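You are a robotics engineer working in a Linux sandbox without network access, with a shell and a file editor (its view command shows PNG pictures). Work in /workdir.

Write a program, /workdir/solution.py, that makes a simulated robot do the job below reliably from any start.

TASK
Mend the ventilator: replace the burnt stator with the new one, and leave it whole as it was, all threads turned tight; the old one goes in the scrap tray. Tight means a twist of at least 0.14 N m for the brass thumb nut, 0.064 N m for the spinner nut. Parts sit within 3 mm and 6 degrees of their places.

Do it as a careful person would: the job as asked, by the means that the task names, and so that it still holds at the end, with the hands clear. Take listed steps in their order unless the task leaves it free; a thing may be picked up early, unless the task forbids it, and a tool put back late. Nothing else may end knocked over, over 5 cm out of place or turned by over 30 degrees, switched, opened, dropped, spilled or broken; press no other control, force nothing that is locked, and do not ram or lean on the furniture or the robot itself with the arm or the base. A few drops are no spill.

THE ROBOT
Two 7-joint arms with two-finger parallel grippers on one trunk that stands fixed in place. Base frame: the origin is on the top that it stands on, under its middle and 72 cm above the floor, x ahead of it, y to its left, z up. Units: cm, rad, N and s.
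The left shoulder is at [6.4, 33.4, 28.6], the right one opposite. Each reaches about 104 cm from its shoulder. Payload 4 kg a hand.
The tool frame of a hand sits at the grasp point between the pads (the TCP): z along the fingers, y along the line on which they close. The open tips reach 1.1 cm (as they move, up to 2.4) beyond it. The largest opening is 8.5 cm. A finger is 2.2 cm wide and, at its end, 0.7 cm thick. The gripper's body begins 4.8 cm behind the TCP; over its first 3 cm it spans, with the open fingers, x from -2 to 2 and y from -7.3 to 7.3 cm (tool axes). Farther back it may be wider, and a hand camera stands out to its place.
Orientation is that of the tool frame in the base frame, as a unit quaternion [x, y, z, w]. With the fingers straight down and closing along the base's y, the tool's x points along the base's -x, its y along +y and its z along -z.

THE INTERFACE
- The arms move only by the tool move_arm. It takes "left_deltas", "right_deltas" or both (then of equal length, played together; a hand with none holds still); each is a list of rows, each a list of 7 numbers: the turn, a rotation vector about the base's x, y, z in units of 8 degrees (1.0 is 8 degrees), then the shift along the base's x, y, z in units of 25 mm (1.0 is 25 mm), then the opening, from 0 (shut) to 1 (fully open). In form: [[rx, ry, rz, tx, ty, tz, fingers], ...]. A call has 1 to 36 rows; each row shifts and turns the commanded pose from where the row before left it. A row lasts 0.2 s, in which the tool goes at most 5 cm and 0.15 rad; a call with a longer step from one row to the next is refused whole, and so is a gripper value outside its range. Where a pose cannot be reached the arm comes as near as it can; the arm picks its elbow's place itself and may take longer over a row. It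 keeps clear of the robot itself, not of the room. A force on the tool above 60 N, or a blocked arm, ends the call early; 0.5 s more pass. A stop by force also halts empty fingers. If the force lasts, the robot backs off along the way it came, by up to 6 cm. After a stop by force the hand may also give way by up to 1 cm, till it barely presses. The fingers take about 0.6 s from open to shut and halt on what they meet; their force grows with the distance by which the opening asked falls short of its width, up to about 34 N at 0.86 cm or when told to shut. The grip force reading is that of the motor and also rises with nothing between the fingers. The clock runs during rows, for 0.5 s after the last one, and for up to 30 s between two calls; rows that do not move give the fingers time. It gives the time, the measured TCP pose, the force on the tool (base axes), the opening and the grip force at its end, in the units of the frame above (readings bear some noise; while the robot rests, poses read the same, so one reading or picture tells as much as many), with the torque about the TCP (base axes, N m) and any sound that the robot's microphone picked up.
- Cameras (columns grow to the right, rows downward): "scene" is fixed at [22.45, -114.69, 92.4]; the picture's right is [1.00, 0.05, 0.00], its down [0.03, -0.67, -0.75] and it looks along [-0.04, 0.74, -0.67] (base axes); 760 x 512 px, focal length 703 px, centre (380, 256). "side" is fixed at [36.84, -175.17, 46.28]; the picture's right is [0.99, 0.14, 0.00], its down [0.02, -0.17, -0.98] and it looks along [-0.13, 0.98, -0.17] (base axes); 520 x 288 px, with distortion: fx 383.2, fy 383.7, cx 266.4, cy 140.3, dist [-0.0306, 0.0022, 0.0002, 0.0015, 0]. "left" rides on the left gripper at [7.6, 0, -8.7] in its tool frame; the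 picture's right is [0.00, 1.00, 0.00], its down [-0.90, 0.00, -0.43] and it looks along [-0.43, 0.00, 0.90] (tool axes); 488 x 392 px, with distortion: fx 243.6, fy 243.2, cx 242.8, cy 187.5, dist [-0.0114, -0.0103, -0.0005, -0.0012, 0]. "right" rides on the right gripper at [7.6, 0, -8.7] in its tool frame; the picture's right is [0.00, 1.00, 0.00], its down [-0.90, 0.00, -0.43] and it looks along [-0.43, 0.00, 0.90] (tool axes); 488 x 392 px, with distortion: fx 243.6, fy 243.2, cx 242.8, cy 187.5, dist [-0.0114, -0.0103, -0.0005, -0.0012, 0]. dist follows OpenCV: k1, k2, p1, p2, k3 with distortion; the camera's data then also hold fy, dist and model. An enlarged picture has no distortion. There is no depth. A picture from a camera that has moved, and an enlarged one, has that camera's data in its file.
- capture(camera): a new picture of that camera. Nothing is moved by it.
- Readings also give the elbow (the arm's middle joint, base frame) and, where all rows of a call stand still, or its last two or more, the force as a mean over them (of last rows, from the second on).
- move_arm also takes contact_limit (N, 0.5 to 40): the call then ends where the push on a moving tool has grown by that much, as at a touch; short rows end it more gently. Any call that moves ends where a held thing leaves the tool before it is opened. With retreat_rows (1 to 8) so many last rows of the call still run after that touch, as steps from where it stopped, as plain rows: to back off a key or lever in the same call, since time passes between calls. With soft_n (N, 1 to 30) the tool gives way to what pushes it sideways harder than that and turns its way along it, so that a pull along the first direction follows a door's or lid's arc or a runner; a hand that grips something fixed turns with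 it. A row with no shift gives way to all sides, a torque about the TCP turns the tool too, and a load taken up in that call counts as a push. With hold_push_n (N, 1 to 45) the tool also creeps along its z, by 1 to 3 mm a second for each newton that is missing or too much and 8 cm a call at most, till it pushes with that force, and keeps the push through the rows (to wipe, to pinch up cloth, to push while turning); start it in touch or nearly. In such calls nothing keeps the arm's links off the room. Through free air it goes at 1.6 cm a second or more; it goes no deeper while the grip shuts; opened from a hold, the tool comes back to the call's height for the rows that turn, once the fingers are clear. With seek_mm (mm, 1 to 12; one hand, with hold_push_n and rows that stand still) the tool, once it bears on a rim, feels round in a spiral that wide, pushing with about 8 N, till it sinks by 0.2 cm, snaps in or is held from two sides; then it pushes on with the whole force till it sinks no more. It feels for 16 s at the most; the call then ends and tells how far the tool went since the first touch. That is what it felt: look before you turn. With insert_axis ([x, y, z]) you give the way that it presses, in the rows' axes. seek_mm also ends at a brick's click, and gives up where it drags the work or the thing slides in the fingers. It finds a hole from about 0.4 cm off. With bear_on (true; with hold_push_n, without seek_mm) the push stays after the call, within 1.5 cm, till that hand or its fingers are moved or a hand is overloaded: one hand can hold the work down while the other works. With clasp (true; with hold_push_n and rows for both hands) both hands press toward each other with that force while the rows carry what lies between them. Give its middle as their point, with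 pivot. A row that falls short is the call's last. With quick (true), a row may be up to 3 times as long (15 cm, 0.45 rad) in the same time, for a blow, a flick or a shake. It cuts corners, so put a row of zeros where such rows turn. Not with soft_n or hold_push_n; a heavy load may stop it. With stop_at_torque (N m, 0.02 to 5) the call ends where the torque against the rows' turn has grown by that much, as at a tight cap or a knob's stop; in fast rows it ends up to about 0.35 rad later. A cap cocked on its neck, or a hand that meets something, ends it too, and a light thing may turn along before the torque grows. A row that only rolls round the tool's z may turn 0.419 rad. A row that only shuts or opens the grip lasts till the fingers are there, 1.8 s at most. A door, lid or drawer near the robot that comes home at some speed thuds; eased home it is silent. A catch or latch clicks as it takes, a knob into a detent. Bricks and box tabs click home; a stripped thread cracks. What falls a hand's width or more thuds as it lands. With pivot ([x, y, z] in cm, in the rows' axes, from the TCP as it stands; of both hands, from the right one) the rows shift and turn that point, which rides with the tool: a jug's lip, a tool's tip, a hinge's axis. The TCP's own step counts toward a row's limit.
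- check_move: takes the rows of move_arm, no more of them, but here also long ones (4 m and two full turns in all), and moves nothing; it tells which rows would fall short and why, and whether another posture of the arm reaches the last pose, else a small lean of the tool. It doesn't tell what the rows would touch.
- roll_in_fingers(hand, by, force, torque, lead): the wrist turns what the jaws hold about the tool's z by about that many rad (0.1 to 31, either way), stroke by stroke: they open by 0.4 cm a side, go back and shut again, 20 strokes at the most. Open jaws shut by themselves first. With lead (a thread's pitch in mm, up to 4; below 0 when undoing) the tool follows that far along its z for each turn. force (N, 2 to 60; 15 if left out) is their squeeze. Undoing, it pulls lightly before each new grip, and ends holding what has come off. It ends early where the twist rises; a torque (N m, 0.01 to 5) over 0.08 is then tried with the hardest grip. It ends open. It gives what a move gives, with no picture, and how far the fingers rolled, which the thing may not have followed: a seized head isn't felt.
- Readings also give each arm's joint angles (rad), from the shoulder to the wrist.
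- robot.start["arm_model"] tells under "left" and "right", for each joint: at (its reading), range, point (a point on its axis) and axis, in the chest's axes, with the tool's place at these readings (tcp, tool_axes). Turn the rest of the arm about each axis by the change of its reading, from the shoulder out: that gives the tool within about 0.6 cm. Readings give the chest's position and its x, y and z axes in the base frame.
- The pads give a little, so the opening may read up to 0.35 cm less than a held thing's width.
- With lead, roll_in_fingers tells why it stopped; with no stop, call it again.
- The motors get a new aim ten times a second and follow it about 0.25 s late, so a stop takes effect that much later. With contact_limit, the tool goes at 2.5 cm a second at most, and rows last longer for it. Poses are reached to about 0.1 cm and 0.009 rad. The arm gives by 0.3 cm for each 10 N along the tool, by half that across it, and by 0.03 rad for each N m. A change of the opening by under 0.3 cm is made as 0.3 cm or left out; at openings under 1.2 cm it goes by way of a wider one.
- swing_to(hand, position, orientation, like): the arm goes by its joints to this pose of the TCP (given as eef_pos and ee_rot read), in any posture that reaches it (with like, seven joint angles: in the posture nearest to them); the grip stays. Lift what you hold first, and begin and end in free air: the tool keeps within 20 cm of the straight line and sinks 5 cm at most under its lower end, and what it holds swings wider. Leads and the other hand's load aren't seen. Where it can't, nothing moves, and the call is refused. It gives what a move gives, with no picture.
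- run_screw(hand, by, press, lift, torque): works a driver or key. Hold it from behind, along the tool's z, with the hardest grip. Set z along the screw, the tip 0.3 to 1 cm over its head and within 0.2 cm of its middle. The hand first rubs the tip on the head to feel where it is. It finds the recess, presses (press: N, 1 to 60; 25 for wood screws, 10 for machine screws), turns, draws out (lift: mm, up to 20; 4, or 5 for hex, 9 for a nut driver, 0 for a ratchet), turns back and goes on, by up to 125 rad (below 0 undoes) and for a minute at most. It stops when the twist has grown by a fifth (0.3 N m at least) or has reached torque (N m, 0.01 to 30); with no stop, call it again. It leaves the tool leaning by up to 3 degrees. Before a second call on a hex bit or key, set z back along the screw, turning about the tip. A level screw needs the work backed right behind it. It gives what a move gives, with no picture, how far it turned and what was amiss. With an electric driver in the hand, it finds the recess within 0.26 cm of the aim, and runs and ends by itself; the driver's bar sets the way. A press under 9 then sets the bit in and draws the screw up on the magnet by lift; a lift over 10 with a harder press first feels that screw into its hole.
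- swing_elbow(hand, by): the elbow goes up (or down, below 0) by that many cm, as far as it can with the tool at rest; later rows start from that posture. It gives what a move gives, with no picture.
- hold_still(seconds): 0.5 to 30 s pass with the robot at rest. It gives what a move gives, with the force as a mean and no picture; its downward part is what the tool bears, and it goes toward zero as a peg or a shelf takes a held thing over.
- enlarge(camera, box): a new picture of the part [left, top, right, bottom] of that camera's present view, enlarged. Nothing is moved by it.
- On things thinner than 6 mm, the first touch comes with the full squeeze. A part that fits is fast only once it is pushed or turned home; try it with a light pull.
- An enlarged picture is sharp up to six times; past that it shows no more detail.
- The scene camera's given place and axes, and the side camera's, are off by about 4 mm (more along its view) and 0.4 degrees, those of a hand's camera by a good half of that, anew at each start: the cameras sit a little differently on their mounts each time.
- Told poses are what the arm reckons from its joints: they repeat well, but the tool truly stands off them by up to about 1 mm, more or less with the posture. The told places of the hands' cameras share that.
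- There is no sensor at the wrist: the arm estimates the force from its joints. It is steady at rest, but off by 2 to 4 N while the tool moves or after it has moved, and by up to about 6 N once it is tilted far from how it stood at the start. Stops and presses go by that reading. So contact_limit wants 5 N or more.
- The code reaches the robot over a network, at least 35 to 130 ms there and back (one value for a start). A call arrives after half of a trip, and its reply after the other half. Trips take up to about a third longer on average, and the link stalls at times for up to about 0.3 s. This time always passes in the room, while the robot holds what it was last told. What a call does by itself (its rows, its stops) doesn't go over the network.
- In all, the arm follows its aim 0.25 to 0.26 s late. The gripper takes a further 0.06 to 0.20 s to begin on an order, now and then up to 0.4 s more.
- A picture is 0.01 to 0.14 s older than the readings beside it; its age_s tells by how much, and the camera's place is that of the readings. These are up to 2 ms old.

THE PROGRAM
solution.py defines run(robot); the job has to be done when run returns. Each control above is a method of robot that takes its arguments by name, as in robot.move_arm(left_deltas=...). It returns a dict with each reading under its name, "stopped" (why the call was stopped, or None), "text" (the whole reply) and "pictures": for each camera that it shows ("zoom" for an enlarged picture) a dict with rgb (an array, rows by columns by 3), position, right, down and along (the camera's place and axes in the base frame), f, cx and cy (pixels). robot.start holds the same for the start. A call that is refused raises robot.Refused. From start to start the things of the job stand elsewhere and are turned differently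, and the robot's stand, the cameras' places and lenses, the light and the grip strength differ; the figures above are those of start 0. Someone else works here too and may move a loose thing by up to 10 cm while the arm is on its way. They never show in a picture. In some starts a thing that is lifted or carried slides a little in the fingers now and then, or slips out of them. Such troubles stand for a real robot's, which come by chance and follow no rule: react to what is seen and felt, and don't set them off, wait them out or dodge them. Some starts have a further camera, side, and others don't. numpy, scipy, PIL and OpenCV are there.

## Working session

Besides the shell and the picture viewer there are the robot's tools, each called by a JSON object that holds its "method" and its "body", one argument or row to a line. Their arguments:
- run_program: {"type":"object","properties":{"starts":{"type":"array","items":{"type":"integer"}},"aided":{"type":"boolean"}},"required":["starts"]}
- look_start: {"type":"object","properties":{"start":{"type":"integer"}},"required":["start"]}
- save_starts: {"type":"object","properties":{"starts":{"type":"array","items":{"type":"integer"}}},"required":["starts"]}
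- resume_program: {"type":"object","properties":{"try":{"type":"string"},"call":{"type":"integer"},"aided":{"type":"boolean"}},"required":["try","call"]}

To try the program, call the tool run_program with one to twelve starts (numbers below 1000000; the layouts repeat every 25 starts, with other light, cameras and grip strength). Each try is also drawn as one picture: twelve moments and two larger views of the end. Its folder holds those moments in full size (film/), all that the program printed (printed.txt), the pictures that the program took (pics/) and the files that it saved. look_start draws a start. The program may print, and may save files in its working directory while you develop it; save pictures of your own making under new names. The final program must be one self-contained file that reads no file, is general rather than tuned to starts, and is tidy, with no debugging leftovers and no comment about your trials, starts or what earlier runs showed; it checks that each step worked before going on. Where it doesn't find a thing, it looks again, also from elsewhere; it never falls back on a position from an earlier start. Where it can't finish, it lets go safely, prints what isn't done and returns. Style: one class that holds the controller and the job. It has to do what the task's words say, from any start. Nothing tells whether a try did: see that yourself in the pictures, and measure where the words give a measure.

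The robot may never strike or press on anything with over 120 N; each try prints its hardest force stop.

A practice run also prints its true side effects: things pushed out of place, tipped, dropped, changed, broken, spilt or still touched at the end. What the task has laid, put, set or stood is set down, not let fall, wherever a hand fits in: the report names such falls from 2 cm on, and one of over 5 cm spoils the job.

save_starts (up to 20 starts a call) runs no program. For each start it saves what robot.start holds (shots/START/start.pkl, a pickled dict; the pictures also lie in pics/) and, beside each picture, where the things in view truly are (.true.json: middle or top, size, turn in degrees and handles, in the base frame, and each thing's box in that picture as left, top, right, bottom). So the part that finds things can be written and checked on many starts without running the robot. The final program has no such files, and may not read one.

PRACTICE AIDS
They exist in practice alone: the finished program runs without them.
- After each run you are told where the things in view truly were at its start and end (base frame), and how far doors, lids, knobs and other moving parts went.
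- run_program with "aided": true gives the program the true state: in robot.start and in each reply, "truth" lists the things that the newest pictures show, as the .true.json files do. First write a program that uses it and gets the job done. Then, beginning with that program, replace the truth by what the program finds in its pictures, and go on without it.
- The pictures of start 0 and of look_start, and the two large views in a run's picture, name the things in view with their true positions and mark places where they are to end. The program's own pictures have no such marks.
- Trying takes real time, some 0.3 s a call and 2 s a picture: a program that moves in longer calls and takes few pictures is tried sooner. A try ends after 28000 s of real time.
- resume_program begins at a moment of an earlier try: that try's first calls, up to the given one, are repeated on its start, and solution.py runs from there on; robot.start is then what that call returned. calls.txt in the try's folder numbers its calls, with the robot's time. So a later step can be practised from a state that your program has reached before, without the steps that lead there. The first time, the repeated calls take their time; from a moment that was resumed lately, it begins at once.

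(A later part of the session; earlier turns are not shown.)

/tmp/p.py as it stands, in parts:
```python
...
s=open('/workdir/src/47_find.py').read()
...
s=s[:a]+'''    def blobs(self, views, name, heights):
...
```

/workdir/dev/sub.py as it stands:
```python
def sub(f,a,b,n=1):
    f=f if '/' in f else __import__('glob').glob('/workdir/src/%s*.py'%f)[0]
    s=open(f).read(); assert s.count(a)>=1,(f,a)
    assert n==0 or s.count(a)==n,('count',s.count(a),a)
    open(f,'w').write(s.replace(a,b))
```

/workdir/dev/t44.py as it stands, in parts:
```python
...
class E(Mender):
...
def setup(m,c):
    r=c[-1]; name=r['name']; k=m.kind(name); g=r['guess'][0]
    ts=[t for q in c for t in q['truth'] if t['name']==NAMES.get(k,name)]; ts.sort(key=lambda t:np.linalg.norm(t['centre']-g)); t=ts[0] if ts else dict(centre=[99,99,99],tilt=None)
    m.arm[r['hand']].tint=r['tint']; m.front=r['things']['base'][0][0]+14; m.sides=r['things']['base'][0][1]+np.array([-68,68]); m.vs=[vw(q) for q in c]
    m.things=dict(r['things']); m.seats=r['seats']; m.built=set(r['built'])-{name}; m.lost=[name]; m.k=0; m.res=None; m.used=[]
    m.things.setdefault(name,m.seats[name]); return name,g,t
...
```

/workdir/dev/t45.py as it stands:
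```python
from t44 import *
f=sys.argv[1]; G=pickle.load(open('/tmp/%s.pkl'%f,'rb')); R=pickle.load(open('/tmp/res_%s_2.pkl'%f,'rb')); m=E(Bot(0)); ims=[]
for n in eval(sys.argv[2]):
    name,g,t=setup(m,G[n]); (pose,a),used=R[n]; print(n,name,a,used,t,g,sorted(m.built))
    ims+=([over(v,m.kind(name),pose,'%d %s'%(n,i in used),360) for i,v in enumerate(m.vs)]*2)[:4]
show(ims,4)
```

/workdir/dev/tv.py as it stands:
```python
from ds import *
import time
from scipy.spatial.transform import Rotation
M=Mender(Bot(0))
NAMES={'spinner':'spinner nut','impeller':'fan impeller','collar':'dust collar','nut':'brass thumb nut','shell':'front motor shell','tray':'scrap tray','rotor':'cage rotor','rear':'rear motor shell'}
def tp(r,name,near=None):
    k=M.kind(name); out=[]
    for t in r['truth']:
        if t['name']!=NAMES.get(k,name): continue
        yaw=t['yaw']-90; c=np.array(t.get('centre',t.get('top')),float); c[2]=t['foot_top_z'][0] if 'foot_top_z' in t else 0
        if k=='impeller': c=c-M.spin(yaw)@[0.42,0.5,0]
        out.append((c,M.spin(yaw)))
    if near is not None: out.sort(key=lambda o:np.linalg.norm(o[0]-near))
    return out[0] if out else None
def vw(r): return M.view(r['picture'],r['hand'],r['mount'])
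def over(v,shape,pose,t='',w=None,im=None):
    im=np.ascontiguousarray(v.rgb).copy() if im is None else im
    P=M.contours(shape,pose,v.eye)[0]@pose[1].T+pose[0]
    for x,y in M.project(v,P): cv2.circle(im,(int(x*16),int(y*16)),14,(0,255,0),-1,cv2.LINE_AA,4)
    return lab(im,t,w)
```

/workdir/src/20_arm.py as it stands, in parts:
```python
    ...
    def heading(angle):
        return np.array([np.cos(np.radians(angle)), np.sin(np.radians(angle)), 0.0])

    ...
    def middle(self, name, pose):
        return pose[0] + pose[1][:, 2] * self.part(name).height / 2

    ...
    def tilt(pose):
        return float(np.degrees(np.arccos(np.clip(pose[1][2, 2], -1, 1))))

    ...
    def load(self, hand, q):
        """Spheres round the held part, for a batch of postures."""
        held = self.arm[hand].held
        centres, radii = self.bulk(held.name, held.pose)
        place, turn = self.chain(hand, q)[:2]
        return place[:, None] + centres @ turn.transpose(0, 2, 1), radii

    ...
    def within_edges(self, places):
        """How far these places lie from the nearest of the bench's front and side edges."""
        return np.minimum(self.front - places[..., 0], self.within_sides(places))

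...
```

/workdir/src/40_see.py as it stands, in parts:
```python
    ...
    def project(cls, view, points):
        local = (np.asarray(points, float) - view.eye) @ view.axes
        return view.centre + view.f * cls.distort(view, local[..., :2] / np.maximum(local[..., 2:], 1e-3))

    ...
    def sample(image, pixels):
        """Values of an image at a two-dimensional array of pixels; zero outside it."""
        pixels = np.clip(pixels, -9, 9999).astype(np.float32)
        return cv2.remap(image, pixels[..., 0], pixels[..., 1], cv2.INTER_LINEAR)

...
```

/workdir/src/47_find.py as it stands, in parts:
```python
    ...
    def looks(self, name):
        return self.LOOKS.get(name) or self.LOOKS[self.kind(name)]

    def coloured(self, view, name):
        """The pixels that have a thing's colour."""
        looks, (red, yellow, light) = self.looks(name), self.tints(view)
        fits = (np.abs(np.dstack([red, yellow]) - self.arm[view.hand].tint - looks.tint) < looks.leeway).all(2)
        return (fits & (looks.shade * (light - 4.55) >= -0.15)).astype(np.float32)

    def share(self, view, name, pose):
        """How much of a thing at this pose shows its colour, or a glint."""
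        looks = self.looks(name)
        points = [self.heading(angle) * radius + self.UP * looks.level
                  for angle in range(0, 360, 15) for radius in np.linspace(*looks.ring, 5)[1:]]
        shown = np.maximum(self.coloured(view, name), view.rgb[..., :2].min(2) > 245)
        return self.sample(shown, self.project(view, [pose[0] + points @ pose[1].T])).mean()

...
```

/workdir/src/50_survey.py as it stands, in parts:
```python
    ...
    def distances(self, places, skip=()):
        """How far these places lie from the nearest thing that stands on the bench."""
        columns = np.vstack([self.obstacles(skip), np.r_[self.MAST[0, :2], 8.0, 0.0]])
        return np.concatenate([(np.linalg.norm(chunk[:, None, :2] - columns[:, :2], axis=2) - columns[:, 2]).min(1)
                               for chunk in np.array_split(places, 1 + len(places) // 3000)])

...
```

View /workdir/pics/m.png

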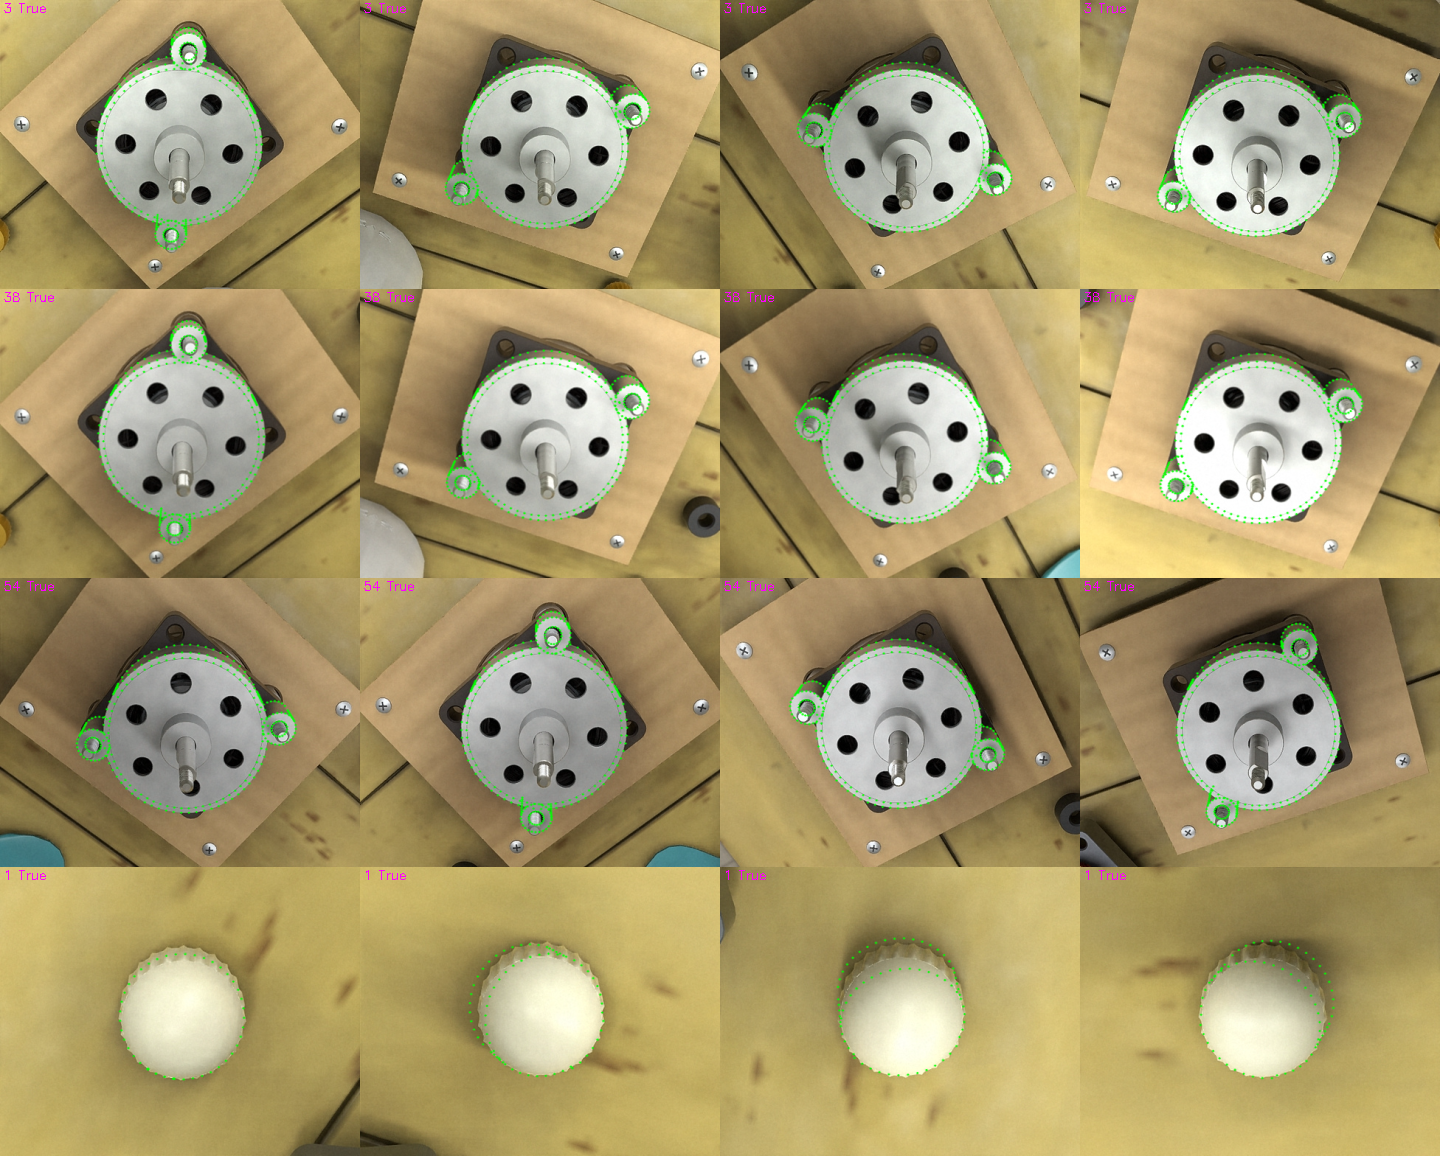

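```bash
cd /workdir/dev && python3 - <<'E'
from sub import sub
sub('45','"shell": (45, 135)}','"shell": range(0, 180, 45)}')
E
sleep 570; tail -n +50 /tmp/o38.txt; tail -n +84 /tmp/o.txt
```

```text
49 038_start1150 shell True (np.float64(0.64), [-84.6, -157.2, -97.2], 179) None 32s
50 038_start1150 shell True (np.float64(0.63), [-78.3, -150.1, -97.2], 180) None 32s
51 038_start1150 shell False (np.float64(0.38), [-0.1, 0.1, 0.1], 90) 90 32s
52 038_start1150 shell True (np.float64(0.42), [-18.0, 16.5, -0.4], 90) 90 18s
53 038_start1150 shell False None 90 0s
54 038_start1150 shell False (np.float64(0.37), [-0.1, 0.0, 0.1], 90) 90 34s
55 038_start1150 shell False (np.float64(0.37), [9.1, -26.9, -1.3], 77) 90 18s
56 038_start1150 shell False (np.float64(0.36), [2.2, 0.7, -0.2], 91) 90 17s
57 038_start1150 shell True (np.float64(0.64), [-0.1, 0.0, 0.0], 179) 180 35s
58 038_start1150 shell False (np.float64(0.4), [0.0, 0.1, 0.0], 90) 90 32s
59 038_start1150 shell False (np.float64(0.38), [0.0, 0.1, 0.0], 90) 90 32s
60 038_start1150 shell True (np.float64(0.59), [0.0, 0.0, 0.1], 90) 90 16s
61 038_start1150 shell False None 90 0s
62 038_start1150 shell False (np.float64(0.37), [-0.0, 0.1, 0.0], 90) 90 33s
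63 038_start1150 shell False (np.float64(0.27), [-2.8, 28.5, -0.3], 172) 90 33s
64 038_start1150 shell False (np.float64(0.3), [-22.7, 51.5, -1.6], 54) 90 15s
65 038_start1150 shell False None 90 0s
66 038_start1150 shell False None 90 0s
67 038_start1150 shell False (np.float64(0.22), [-18.6, 24.1, 2.3], 91) 90 36s
68 038_start1150 shell False (np.float64(0.36), [11.0, 50.3, 5.0], 92) 90 24s
69 038_start1150 shell False (np.float64(0.17), [-18.7, 25.5, -1.2], 117) 90 30s
70 038_start1150 shell False (np.float64(0.22), [-20.2, 85.9, -0.5], 90) 90 38s
71 038_start1150 shell False None 90 0s
72 038_start1150 shell False (np.float64(0.23), [-30.5, 53.9, 0.2], 60) 90 23s
73 038_start1150 shell False (np.float64(0.22), [-14.0, 84.7, 0.0], 90) 90 30s
74 038_start1150 shell False (np.float64(0.38), [10.2, 73.5, -1.2], 81) 90 17s
75 038_start1150 shell False None 90 0s
76 038_start1150 shell False None 90 0s
77 038_start1150 shell False None 90 0s
78 038_start1150 shell False (np.float64(0.17), [-12.9, 83.9, 0.1], 90) 90 31s
83 035_start1106 shell True (np.float64(0.68), [-0.0, 0.1, 0.0], 0) 0 17s
84 035_start1110 impeller True (np.float64(0.59), [-0.7, -0.5, -0.2], 0) 5 0s
85 035_start1110 collar True (np.float64(0.71), [-0.1, -0.0, 0.0], 0) 0 4s
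86 035_start1110 shell True (np.float64(0.67), [-0.0, 0.0, 0.0], 0) 0 16s
87 035_start1110 shell True (np.float64(0.67), [-0.0, 0.0, 0.0], 0) 0 16s
88 035_start1110 shell True (np.float64(0.68), [-0.1, 0.0, 0.0], 0) 0 16s
89 035_start1110 impeller True (np.float64(0.54), [-0.6, -0.4, 0.2], 42) 42 34s
90 035_start1110 impeller True (np.float64(0.65), [-0.4, 0.5, 0.0], 0) 0 0s
91 035_start1113 impeller True (np.float64(0.62), [-0.1, -0.6, -0.0], 0) 0 32s
92 035_start1113 shell True (np.float64(0.68), [0.0, 0.1, 0.0], 0) 0 17s
93 035_start1119 shell True (np.float64(0.69), [-0.0, -0.0, 0.0], 0) 0 17s
94 035_start1119 shell True (np.float64(0.69), [-0.1, 0.1, 0.0], 0) 0 17s
95 036_start1125 new stator True (np.float64(0.56), [0.0, 0.1, -0.2], 1) 0 14s
96 036_start1128 new stator True (np.float64(0.66), [0.1, -0.1, -0.1], 0) 0 3s
97 037_start1107 second nut True (np.float64(0.56), [0.0, 0.1, -0.0], 2) 0 5s
98 037_start1112 collar False (np.float64(0.27), [7.4, 11.2, 1.8], 87) 0 4s
99 037_start1112 collar True (np.float64(0.69), [0.1, 0.0, 0.0], 0) 0 4s
100 037_start1121 burnt stator True (np.float64(0.62), [-0.0, -0.1, -0.1], 0) 0 14s
101 037_start1123 new stator True (np.float64(0.47), [0.1, -0.0, -0.3], 0) 0 14s
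102 037_start1134 impeller True (np.float64(0.61), [-0.2, -0.6, -0.1], 5) 7 30s
103 037_start1134 impeller True (np.float64(0.45), [0.5, -0.3, 0.0], 1) 0 14s
104 037_start1134 impeller True (np.float64(0.45), [0.5, -0.4, 0.0], 1) 0 15s
105 037_start1153 collar True (np.float64(0.74), [-0.0, -0.0, 0.0], 1) 0 2s
106 037_start1156 second nut True (np.float64(0.46), [-0.0, -0.0, -0.0], 179) 180 5s
107 037_start1156 second nut True (np.float64(0.47), [-82.6, -54.5, -98.1], 178) None 5s
108 037_start1156 second nut True (np.float64(0.5), [0.0, 0.1, -0.1], 90) 90 5s
109 037_start1156 second nut True (np.float64(0.65), [-0.0, 0.1, 0.0], 2) 0 4s
```

```bash
cd /workdir/dev && python3 t45.py fallen38 "[51,58,52,56,11]" | cut -c1-200
cat > t46.py <<'E'
from t44 import *
m=E(Bot(0))
for f in ('fallen','fallen38'):
  G=pickle.load(open('/tmp/%s.pkl'%f,'rb')); R=pickle.load(open('/tmp/res_%s_2.pkl'%f,'rb'))
  for n in R:
    if R[n][0] is None or R[n][0][1]<0.3: continue
    name,g,t=setup(m,G[n]); (pose,a),used=R[n]
    e=np.linalg.norm(m.middle(name,pose)-t['centre'])
    mid=m.middle(name,pose); L=m.looks(name)
    sh=[m.share(v,name,pose) for v in m.vs]
    out=[m.sample(m.coloured(v,name),m.project(v,[[mid+L.beyond*1.15*v.axes@m.heading(x) for x in range(0,360,10)]])).mean() for v in m.vs]
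    print(f[6:],n,name,'TRUE' if e<1.6 else '?' if t['tilt'] is None else 'false','a%.2f'%a,'t%.0f'%m.tilt(pose),len(used),'share',np.round(sh,2).astype(float).round(2).tolist(),'m %.2f'%np.mean([sh[i] for i in used]),'out %.2f'%np.mean([out[i] for i in used]),'z%.1f'%mid[2],'d%.1f'%m.distances(mid[None],{name})[0],'edge%.1f'%m.within_edges(mid))
  del G
E
python3 t46.py
```

```text
51 shell 0.3800530450880295 [0, 1, 2, 3] {'name': 'front motor shell', 'centre': [23.1, -54.7, 3.7], 'size': [7.4, 7.4, 3.6], 'yaw': -65.0, 'tilt': 90, 'foot_top_z': [-1.2, 8.6]} [ 23.944063 -55.1    
58 shell 0.3982318677415527 [0, 1, 2, 3] {'name': 'front motor shell', 'centre': [22.5, -53.6, 3.7], 'size': [7.4, 7.4, 3.6], 'yaw': -17.0, 'tilt': 90, 'foot_top_z': [-0.5, 7.9]} [ 22.64479958 -54.233
52 shell 0.4162882186946856 [0, 1] {'name': 'front motor shell', 'centre': [23.1, -54.7, 3.7], 'size': [7.4, 7.4, 3.6], 'yaw': -65.0, 'tilt': 90, 'foot_top_z': [-1.2, 8.6]} [  7.044063 -34.3        2.
56 shell 0.36211794691644816 [0, 1] {'name': 'front motor shell', 'centre': [23.1, -54.7, 3.7], 'size': [7.4, 7.4, 3.6], 'yaw': -65.0, 'tilt': 90, 'foot_top_z': [-1.2, 8.6]} [ 25.46666667 -52.5       
11 shell 0.39761088919093557 [0, 2, 3] {'name': 'front motor shell', 'centre': [20.7, -35.5, 3.7], 'size': [7.4, 7.4, 3.6], 'yaw': -179.0, 'tilt': 90, 'foot_top_z': [-1.0, 8.4]} [29.36666667 10.106933
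 0 spinner ? a0.59 t176 4 share [0.89, 0.85, 0.87, 0.85] m 0.86 out 0.00 z1.2 d4.3 edge6.7
 1 spinner TRUE a0.41 t20 4 share [1.0, 1.0, 1.0, 1.0] m 1.00 out 0.00 z1.2 d5.3 edge6.7
 2 impeller TRUE a0.61 t1 4 share [0.66, 0.63, 0.7, 0.66] m 0.66 out 0.00 z12.1 d-4.9 edge14.0
 3 shell TRUE a0.51 t180 4 share [0.95, 0.93, 0.92, 0.91] m 0.93 out 0.01 z5.6 d-3.6 edge13.9
 4 shell ? a0.61 t178 3 share [0.94, 0.94, 0.94] m 0.94 out 0.00 z1.8 d6.7 edge31.1
 5 shell TRUE a0.63 t180 4 share [0.89, 0.9, 0.88, 0.88] m 0.89 out 0.00 z1.8 d8.2 edge18.8
 6 shell TRUE a0.63 t174 4 share [0.94, 0.86, 0.85, 0.87] m 0.88 out 0.00 z1.9 d2.6 edge22.7
 7 shell TRUE a0.63 t174 4 share [0.94, 0.86, 0.85, 0.89] m 0.88 out 0.00 z1.9 d2.6 edge22.7
 8 shell TRUE a0.63 t175 4 share [0.94, 0.86, 0.86, 0.89] m 0.89 out 0.00 z1.9 d2.6 edge22.7
 9 shell TRUE a0.63 t174 4 share [0.94, 0.86, 0.85, 0.88] m 0.88 out 0.00 z1.9 d2.6 edge22.7
 10 shell TRUE a0.61 t174 4 share [0.94, 0.86, 0.86, 0.89] m 0.89 out 0.01 z1.9 d2.6 edge22.7
 11 shell TRUE a0.62 t175 4 share [0.94, 0.86, 0.85, 0.87] m 0.88 out 0.00 z1.9 d2.6 edge22.7
 12 shell TRUE a0.62 t174 4 share [0.94, 0.86, 0.85, 0.88] m 0.88 out 0.00 z1.9 d2.6 edge22.7
 13 shell TRUE a0.63 t174 4 share [0.94, 0.86, 0.85, 0.89] m 0.89 out 0.01 z1.9 d2.6 edge22.7
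 14 shell TRUE a0.62 t174 4 share [0.94, 0.87, 0.85, 0.86] m 0.88 out 0.00 z1.9 d2.6 edge22.7
 15 collar TRUE a0.61 t0 4 share [0.88, 0.86, 0.85, 0.85] m 0.86 out 0.13 z9.5 d-4.9 edge14.0
 16 shell TRUE a0.66 t0 4 share [0.94, 0.94, 0.93, 0.93] m 0.93 out 0.00 z1.8 d5.1 edge14.0
 17 shell TRUE a0.56 t0 4 share [0.91, 0.93, 0.94, 0.59] m 0.84 out 0.04 z1.8 d0.6 edge20.6
 18 shell TRUE a0.57 t0 4 share [0.9, 0.94, 0.92, 0.52] m 0.82 out 0.04 z1.8 d0.3 edge20.8
 19 shell TRUE a0.66 t0 4 share [0.92, 0.94, 0.94, 0.93] m 0.93 out 0.00 z1.8 d8.1 edge11.5
 20 second nut TRUE a0.60 t1 4 share [1.0, 1.0, 1.0, 0.97] m 0.99 out 0.00 z0.9 d2.4 edge24.6
 24 impeller TRUE a0.62 t0 4 share [0.66, 0.66, 0.65, 0.66] m 0.65 out 0.00 z12.1 d-4.8 edge14.0
 25 second nut TRUE a0.64 t1 3 share [0.97, 1.0, 0.41, 0.62] m 0.86 out 0.00 z3.3 d-1.0 edge14.7
 26 second nut TRUE a0.62 t1 3 share [0.95, 0.97, 0.3, 0.7] m 0.87 out 0.00 z3.3 d-0.9 edge14.7
 27 second nut TRUE a0.65 t1 4 share [0.92, 0.96, 0.96, 0.92] m 0.94 out 0.01 z0.9 d3.1 edge13.6
 28 burnt stator TRUE a0.53 t1 4 share [0.97, 0.99, 0.98, 0.99] m 0.98 out 0.00 z4.3 d-3.6 edge13.9
 29 shell TRUE a0.69 t0 4 share [0.92, 0.92, 0.92, 0.85] m 0.90 out 0.00 z1.8 d6.3 edge27.1
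 30 shell TRUE a0.68 t0 4 share [0.93, 0.94, 0.92, 0.92] m 0.93 out 0.00 z1.8 d12.9 edge11.0
 31 second nut TRUE a0.52 t3 2 share [0.98, 1.0, 0.06, 0.03] m 0.99 out 0.00 z9.0 d-0.7 edge17.0
 32 impeller TRUE a0.66 t0 4 share [0.63, 0.69, 0.63, 0.64] m 0.64 out 0.00 z1.7 d23.0 edge2.5
 33 spinner TRUE a0.43 t1 4 share [1.0, 1.0, 1.0, 1.0] m 1.00 out 0.09 z15.3 d-9.4 edge14.0
 34 impeller ? a0.58 t0 4 share [0.64, 0.69, 0.6, 0.63] m 0.64 out 0.00 z1.7 d10.1 edge32.6
 35 collar ? a0.37 t105 2 share [0.08, 0.34, 0.91, 1.0] m 0.96 out 0.12 z4.4 d-1.3 edge16.8
 36 collar ? a0.58 t2 4 share [0.97, 1.0, 0.92, 0.9] m 0.95 out 0.28 z0.7 d-1.7 edge32.1
 37 collar TRUE a0.62 t1 4 share [0.85, 0.86, 0.91, 0.86] m 0.87 out 0.09 z9.5 d-4.9 edge14.0
 38 shell TRUE a0.46 t180 4 share [0.97, 0.96, 0.94, 0.92] m 0.95 out 0.01 z5.6 d-3.6 edge14.1
 39 burnt stator TRUE a0.52 t1 4 share [0.98, 0.99, 0.97, 0.97] m 0.97 out 0.00 z4.3 d-3.6 edge14.0
 40 shell TRUE a0.69 t0 4 share [0.94, 0.94, 0.93, 0.92] m 0.93 out 0.24 z1.8 d4.7 edge4.2
 41 second nut TRUE a0.55 t1 4 share [0.86, 0.93, 0.97, 0.92] m 0.92 out 0.01 z0.9 d4.5 edge12.2
 42 collar TRUE a0.63 t0 4 share [0.92, 0.88, 0.85, 0.9] m 0.89 out 0.07 z9.5 d-4.8 edge14.1
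 43 collar TRUE a0.56 t0 4 share [0.9, 0.91, 0.9, 0.93] m 0.91 out 0.15 z9.5 d-4.8 edge14.0
 44 first nut TRUE a0.46 t179 4 share [0.83, 0.86, 0.43, 0.54] m 0.67 out 0.00 z8.3 d-2.6 edge14.9
 45 first nut TRUE a0.47 t90 3 share [0.79, 0.93, 0.89, 0.16] m 0.87 out 0.00 z1.0 d7.6 edge16.1
 46 first nut TRUE a0.51 t91 4 share [0.8, 0.93, 0.91, 0.19] m 0.71 out 0.00 z1.0 d7.6 edge16.1
 47 first nut TRUE a0.51 t90 2 share [0.78, 0.94, 0.88, 0.17] m 0.91 out 0.00 z1.0 d7.5 edge16.1
 48 first nut TRUE a0.47 t90 3 share [0.8, 0.95, 0.87, 0.16] m 0.87 out 0.00 z0.9 d7.6 edge16.1
 49 first nut TRUE a0.49 t90 3 share [0.78, 0.94, 0.88, 0.19] m 0.86 out 0.00 z1.0 d7.6 edge16.1
 50 first nut TRUE a0.71 t1 4 share [1.0, 0.93, 1.0, 0.95] m 0.97 out 0.00 z0.8 d9.9 edge8.7
 51 second nut TRUE a0.50 t180 4 share [0.95, 0.99, 0.73, 0.67] m 0.84 out 0.01 z0.8 d2.3 edge24.1
 52 second nut TRUE a0.47 t58 4 share [1.0, 0.96, 0.84, 0.97] m 0.94 out 0.00 z1.0 d6.5 edge16.7
 53 second nut TRUE a0.67 t1 4 share [1.0, 1.0, 0.91, 0.79] m 0.93 out 0.00 z0.9 d5.3 edge25.8
 54 shell TRUE a0.54 t180 4 share [0.89, 0.96, 0.92, 0.9] m 0.92 out 0.02 z5.6 d-3.6 edge14.1
 55 new stator TRUE a0.63 t0 4 share [0.9, 0.83, 0.87, 0.77] m 0.84 out 0.00 z2.1 d7.9 edge5.3
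 64 collar TRUE a0.53 t1 4 share [0.97, 0.98, 0.99, 1.0] m 0.99 out 0.00 z0.6 d7.3 edge7.6
 65 new stator TRUE a0.65 t0 4 share [0.88, 0.86, 0.91, 0.93] m 0.90 out 0.00 z2.1 d16.4 edge20.9
 66 new stator TRUE a0.50 t0 4 share [0.85, 0.79, 0.88, 0.89] m 0.85 out 0.00 z2.0 d6.4 edge18.7
 67 shell TRUE a0.60 t0 4 share [0.87, 0.87, 0.91, 0.93] m 0.90 out 0.27 z1.8 d2.4 edge34.8
 68 second nut TRUE a0.45 t90 3 share [0.3, 0.11, 0.85, 0.75] m 0.63 out 0.02 z1.0 d6.8 edge11.4
 69 second nut TRUE a0.63 t1 3 share [0.54, 0.86, 0.92, 0.9] m 0.89 out 0.00 z0.9 d5.4 edge8.9
 70 impeller TRUE a0.64 t0 4 share [0.66, 0.64, 0.64, 0.63] m 0.64 out 0.00 z1.7 d13.6 edge4.3
 71 burnt stator TRUE a0.53 t1 4 share [0.98, 0.98, 0.97, 0.98] m 0.98 out 0.00 z4.2 d-3.6 edge14.0
 72 first nut TRUE a0.65 t11 4 share [0.7, 1.0, 1.0, 1.0] m 0.93 out 0.00 z0.8 d3.0 edge26.5
 73 new stator TRUE a0.75 t0 4 share [0.8, 0.86, 0.85, 0.83] m 0.84 out 0.00 z2.1 d7.6 edge10.1
 74 impeller TRUE a0.66 t0 4 share [0.62, 0.68, 0.63, 0.64] m 0.64 out 0.00 z1.7 d12.9 edge3.8
 75 spinner TRUE a0.46 t1 4 share [1.0, 1.0, 1.0, 1.0] m 1.00 out 0.07 z15.4 d-9.3 edge14.1
 76 burnt stator TRUE a0.48 t2 4 share [0.98, 0.98, 0.97, 0.98] m 0.98 out 0.00 z4.3 d-3.7 edge14.0
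 77 second nut TRUE a0.39 t89 4 share [1.0, 1.0, 0.94, 0.63] m 0.89 out 0.00 z1.4 d1.6 edge33.0
 78 second nut TRUE a0.56 t1 3 share [0.99, 1.0, 0.24, 0.98] m 0.99 out 0.00 z8.9 d-0.7 edge17.0
 79 new stator TRUE a0.66 t0 4 share [0.92, 0.87, 0.92, 0.86] m 0.89 out 0.00 z2.1 d4.8 edge28.3
 80 second nut TRUE a0.67 t1 2 share [0.99, 0.61] m 0.80 out 0.00 z0.9 d3.9 edge22.2
 81 first nut TRUE a0.60 t0 3 share [0.97, 1.0, 0.96, 0.07] m 0.98 out 0.00 z0.9 d2.2 edge23.9
 82 first nut TRUE a0.59 t2 2 share [0.97, 1.0, 0.09, 0.06] m 0.99 out 0.00 z0.9 d6.6 edge27.4
 83 shell TRUE a0.68 t0 4 share [0.93, 0.92, 0.88, 0.89] m 0.90 out 0.09 z1.8 d4.7 edge30.3
 84 impeller TRUE a0.59 t0 4 share [0.66, 0.65, 0.66, 0.64] m 0.65 out 0.00 z1.7 d5.6 edge26.2
 85 collar TRUE a0.71 t0 4 share [0.98, 0.99, 1.0, 0.98] m 0.99 out 0.00 z0.7 d4.7 edge12.1
 86 shell TRUE a0.67 t0 4 share [0.94, 0.94, 0.94, 0.92] m 0.93 out 0.24 z1.8 d6.3 edge4.3
 87 shell TRUE a0.67 t0 4 share [0.94, 0.94, 0.94, 0.94] m 0.94 out 0.17 z1.8 d4.9 edge5.7
 88 shell TRUE a0.68 t0 4 share [0.93, 0.94, 0.94, 0.93] m 0.93 out 0.15 z1.8 d4.8 edge5.8
 89 impeller TRUE a0.54 t42 4 share [0.7, 0.67, 0.65, 0.68] m 0.67 out 0.00 z14.0 d-2.1 edge18.5
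 90 impeller TRUE a0.65 t0 4 share [0.63, 0.65, 0.62, 0.66] m 0.64 out 0.00 z1.7 d17.0 edge7.5
 91 impeller TRUE a0.62 t0 4 share [0.66, 0.68, 0.68, 0.66] m 0.67 out 0.00 z12.1 d-4.8 edge14.0
 92 shell TRUE a0.68 t0 4 share [0.91, 0.91, 0.92, 0.87] m 0.90 out 0.00 z1.8 d6.8 edge28.9
 93 shell TRUE a0.69 t0 4 share [0.94, 0.94, 0.92, 0.91] m 0.93 out 0.08 z1.8 d9.0 edge6.1
 94 shell TRUE a0.69 t0 4 share [0.94, 0.94, 0.92, 0.92] m 0.93 out 0.06 z1.8 d8.0 edge6.1
 95 new stator TRUE a0.56 t1 4 share [0.81, 0.9, 0.83, 0.87] m 0.85 out 0.00 z2.0 d7.6 edge28.7
 96 new stator TRUE a0.66 t0 4 share [0.78, 0.78, 0.81, 0.84] m 0.80 out 0.00 z2.1 d5.2 edge32.9
 97 second nut TRUE a0.56 t2 4 share [1.0, 1.0, 1.0, 1.0] m 1.00 out 0.00 z0.9 d4.5 edge28.9
 99 collar TRUE a0.69 t0 4 share [0.98, 1.0, 1.0, 0.97] m 0.99 out 0.00 z0.7 d6.3 edge18.5
 100 burnt stator TRUE a0.62 t0 4 share [0.99, 1.0, 1.0, 0.99] m 0.99 out 0.00 z2.5 d-6.5 edge12.5
 101 new stator TRUE a0.47 t0 4 share [0.85, 0.82, 0.85, 0.86] m 0.84 out 0.00 z1.9 d8.4 edge10.2
 102 impeller TRUE a0.61 t5 4 share [0.67, 0.68, 0.69, 0.66] m 0.67 out 0.00 z13.3 d-4.7 edge13.8
 103 impeller TRUE a0.45 t1 4 share [0.68, 0.65, 0.68, 0.69] m 0.68 out 0.00 z1.7 d11.3 edge3.5
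 104 impeller TRUE a0.45 t1 4 share [0.73, 0.66, 0.72, 0.68] m 0.70 out 0.00 z1.7 d10.6 edge4.1
 105 collar TRUE a0.74 t1 2 share [0.98, 0.98, 0.05, 0.29] m 0.98 out 0.00 z0.7 d3.2 edge19.7
 106 second nut TRUE a0.46 t179 4 share [0.35, 0.4, 0.34, 0.42] m 0.38 out 0.00 z0.9 d2.2 edge16.8
 107 second nut ? a0.47 t178 4 share [0.33, 0.37, 0.36, 0.43] m 0.37 out 0.00 z0.9 d2.3 edge16.8
 108 second nut TRUE a0.50 t90 4 share [0.94, 0.87, 0.76, 0.94] m 0.88 out 0.00 z1.0 d5.4 edge17.2
 109 second nut TRUE a0.65 t2 3 share [0.99, 0.99, 0.95, 0.23] m 0.98 out 0.00 z0.9 d6.3 edge15.0
38 0 shell ? a0.57 t180 4 share [0.79, 0.76, 0.77, 0.79] m 0.78 out 0.00 z1.7 d9.2 edge9.0
38 1 shell TRUE a0.58 t180 4 share [0.79, 0.76, 0.74, 0.75] m 0.76 out 0.00 z1.7 d9.2 edge9.1
38 3 shell TRUE a0.53 t90 4 share [0.45, 0.53, 0.68, 0.29] m 0.49 out 0.08 z3.7 d10.2 edge7.5
38 5 shell TRUE a0.53 t90 3 share [0.47, 0.53, 0.68, 0.31] m 0.56 out 0.06 z3.7 d10.2 edge7.5
38 11 shell false a0.40 t94 3 share [0.0, 0.0, 0.0, 1.0] m 0.33 out 0.44 z8.1 d5.7 edge-0.3
38 15 shell false a0.36 t101 2 share [0.23, 0.1, 0.52, 1.0] m 0.76 out 0.53 z1.2 d4.7 edge-0.0
38 19 shell false a0.38 t92 2 share [1.0, 0.62, 0.07, 1.0] m 1.00 out 0.50 z2.8 d26.0 edge-2.0
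38 20 shell false a0.34 t102 3 share [0.57, 0.68, 0.02, 0.01] m 0.24 out 0.32 z6.6 d33.0 edge-3.2
38 32 shell false a0.36 t80 2 share [0.05, 0.0, 0.0, 0.0] m 0.03 out 0.02 z3.2 d-0.7 edge14.2
38 33 shell false a0.33 t93 2 share [0.0, 0.0, 0.0, 0.0] m 0.00 out 0.42 z2.6 d5.3 edge1.9
38 43 shell false a0.35 t90 3 share [0.9, 0.02, 0.0, 1.0] m 0.64 out 0.47 z1.1 d10.9 edge-0.4
38 45 shell TRUE a0.62 t180 4 share [0.9, 0.92, 0.91, 0.89] m 0.90 out 0.20 z1.7 d10.6 edge4.8
38 47 shell TRUE a0.42 t90 4 share [1.0, 0.56, 0.87, 1.0] m 0.86 out 0.00 z3.7 d20.9 edge16.3
38 48 shell TRUE a0.56 t0 4 share [0.93, 0.93, 0.94, 0.93] m 0.93 out 0.03 z1.8 d9.0 edge29.8
38 49 shell ? a0.64 t179 4 share [0.88, 0.9, 0.9, 0.9] m 0.89 out 0.00 z1.8 d10.4 edge18.8
38 50 shell ? a0.63 t180 4 share [0.9, 0.9, 0.9, 0.88] m 0.89 out 0.00 z1.8 d10.8 edge12.5
38 51 shell TRUE a0.38 t90 4 share [0.46, 0.49, 0.96, 0.92] m 0.71 out 0.00 z3.8 d14.3 edge10.1
38 52 shell false a0.42 t90 2 share [0.76, 1.0] m 0.88 out 0.22 z3.3 d0.5 edge28.1
38 54 shell TRUE a0.37 t90 4 share [0.45, 0.45, 0.97, 0.92] m 0.70 out 0.00 z3.8 d14.3 edge10.1
38 55 shell false a0.37 t77 2 share [0.0, 0.0, 0.0, 0.0] m 0.00 out 0.43 z2.4 d39.6 edge1.0
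38 56 shell false a0.36 t91 2 share [0.88, 0.0, 0.52, 0.54] m 0.44 out 0.06 z3.5 d16.0 edge7.9
38 57 shell TRUE a0.64 t179 4 share [0.88, 0.9, 0.89, 0.89] m 0.89 out 0.00 z1.8 d12.7 edge12.2
38 58 shell TRUE a0.40 t90 4 share [0.92, 0.96, 0.96, 0.4] m 0.81 out 0.00 z3.7 d13.4 edge10.7
38 59 shell TRUE a0.38 t90 4 share [0.92, 0.96, 0.54, 0.44] m 0.71 out 0.00 z3.7 d13.4 edge10.7
38 60 shell TRUE a0.59 t90 2 share [0.9, 0.96, 0.97, 0.4] m 0.97 out 0.00 z3.8 d13.4 edge10.6
38 62 shell TRUE a0.37 t90 4 share [0.92, 0.96, 0.45, 0.44] m 0.69 out 0.00 z3.7 d13.1 edge11.0
38 64 shell false a0.30 t54 2 share [0.02, 0.21, 0.74] m 0.47 out 0.13 z2.1 d-5.8 edge33.7
38 68 shell false a0.36 t92 3 share [0.0, 0.0, 0.0, 1.0] m 0.33 out 0.50 z8.7 d5.3 edge-0.0
38 74 shell false a0.38 t81 2 share [0.0, 0.0, 0.0, 0.0] m 0.00 out 0.44 z2.5 d9.6 edge0.8
```

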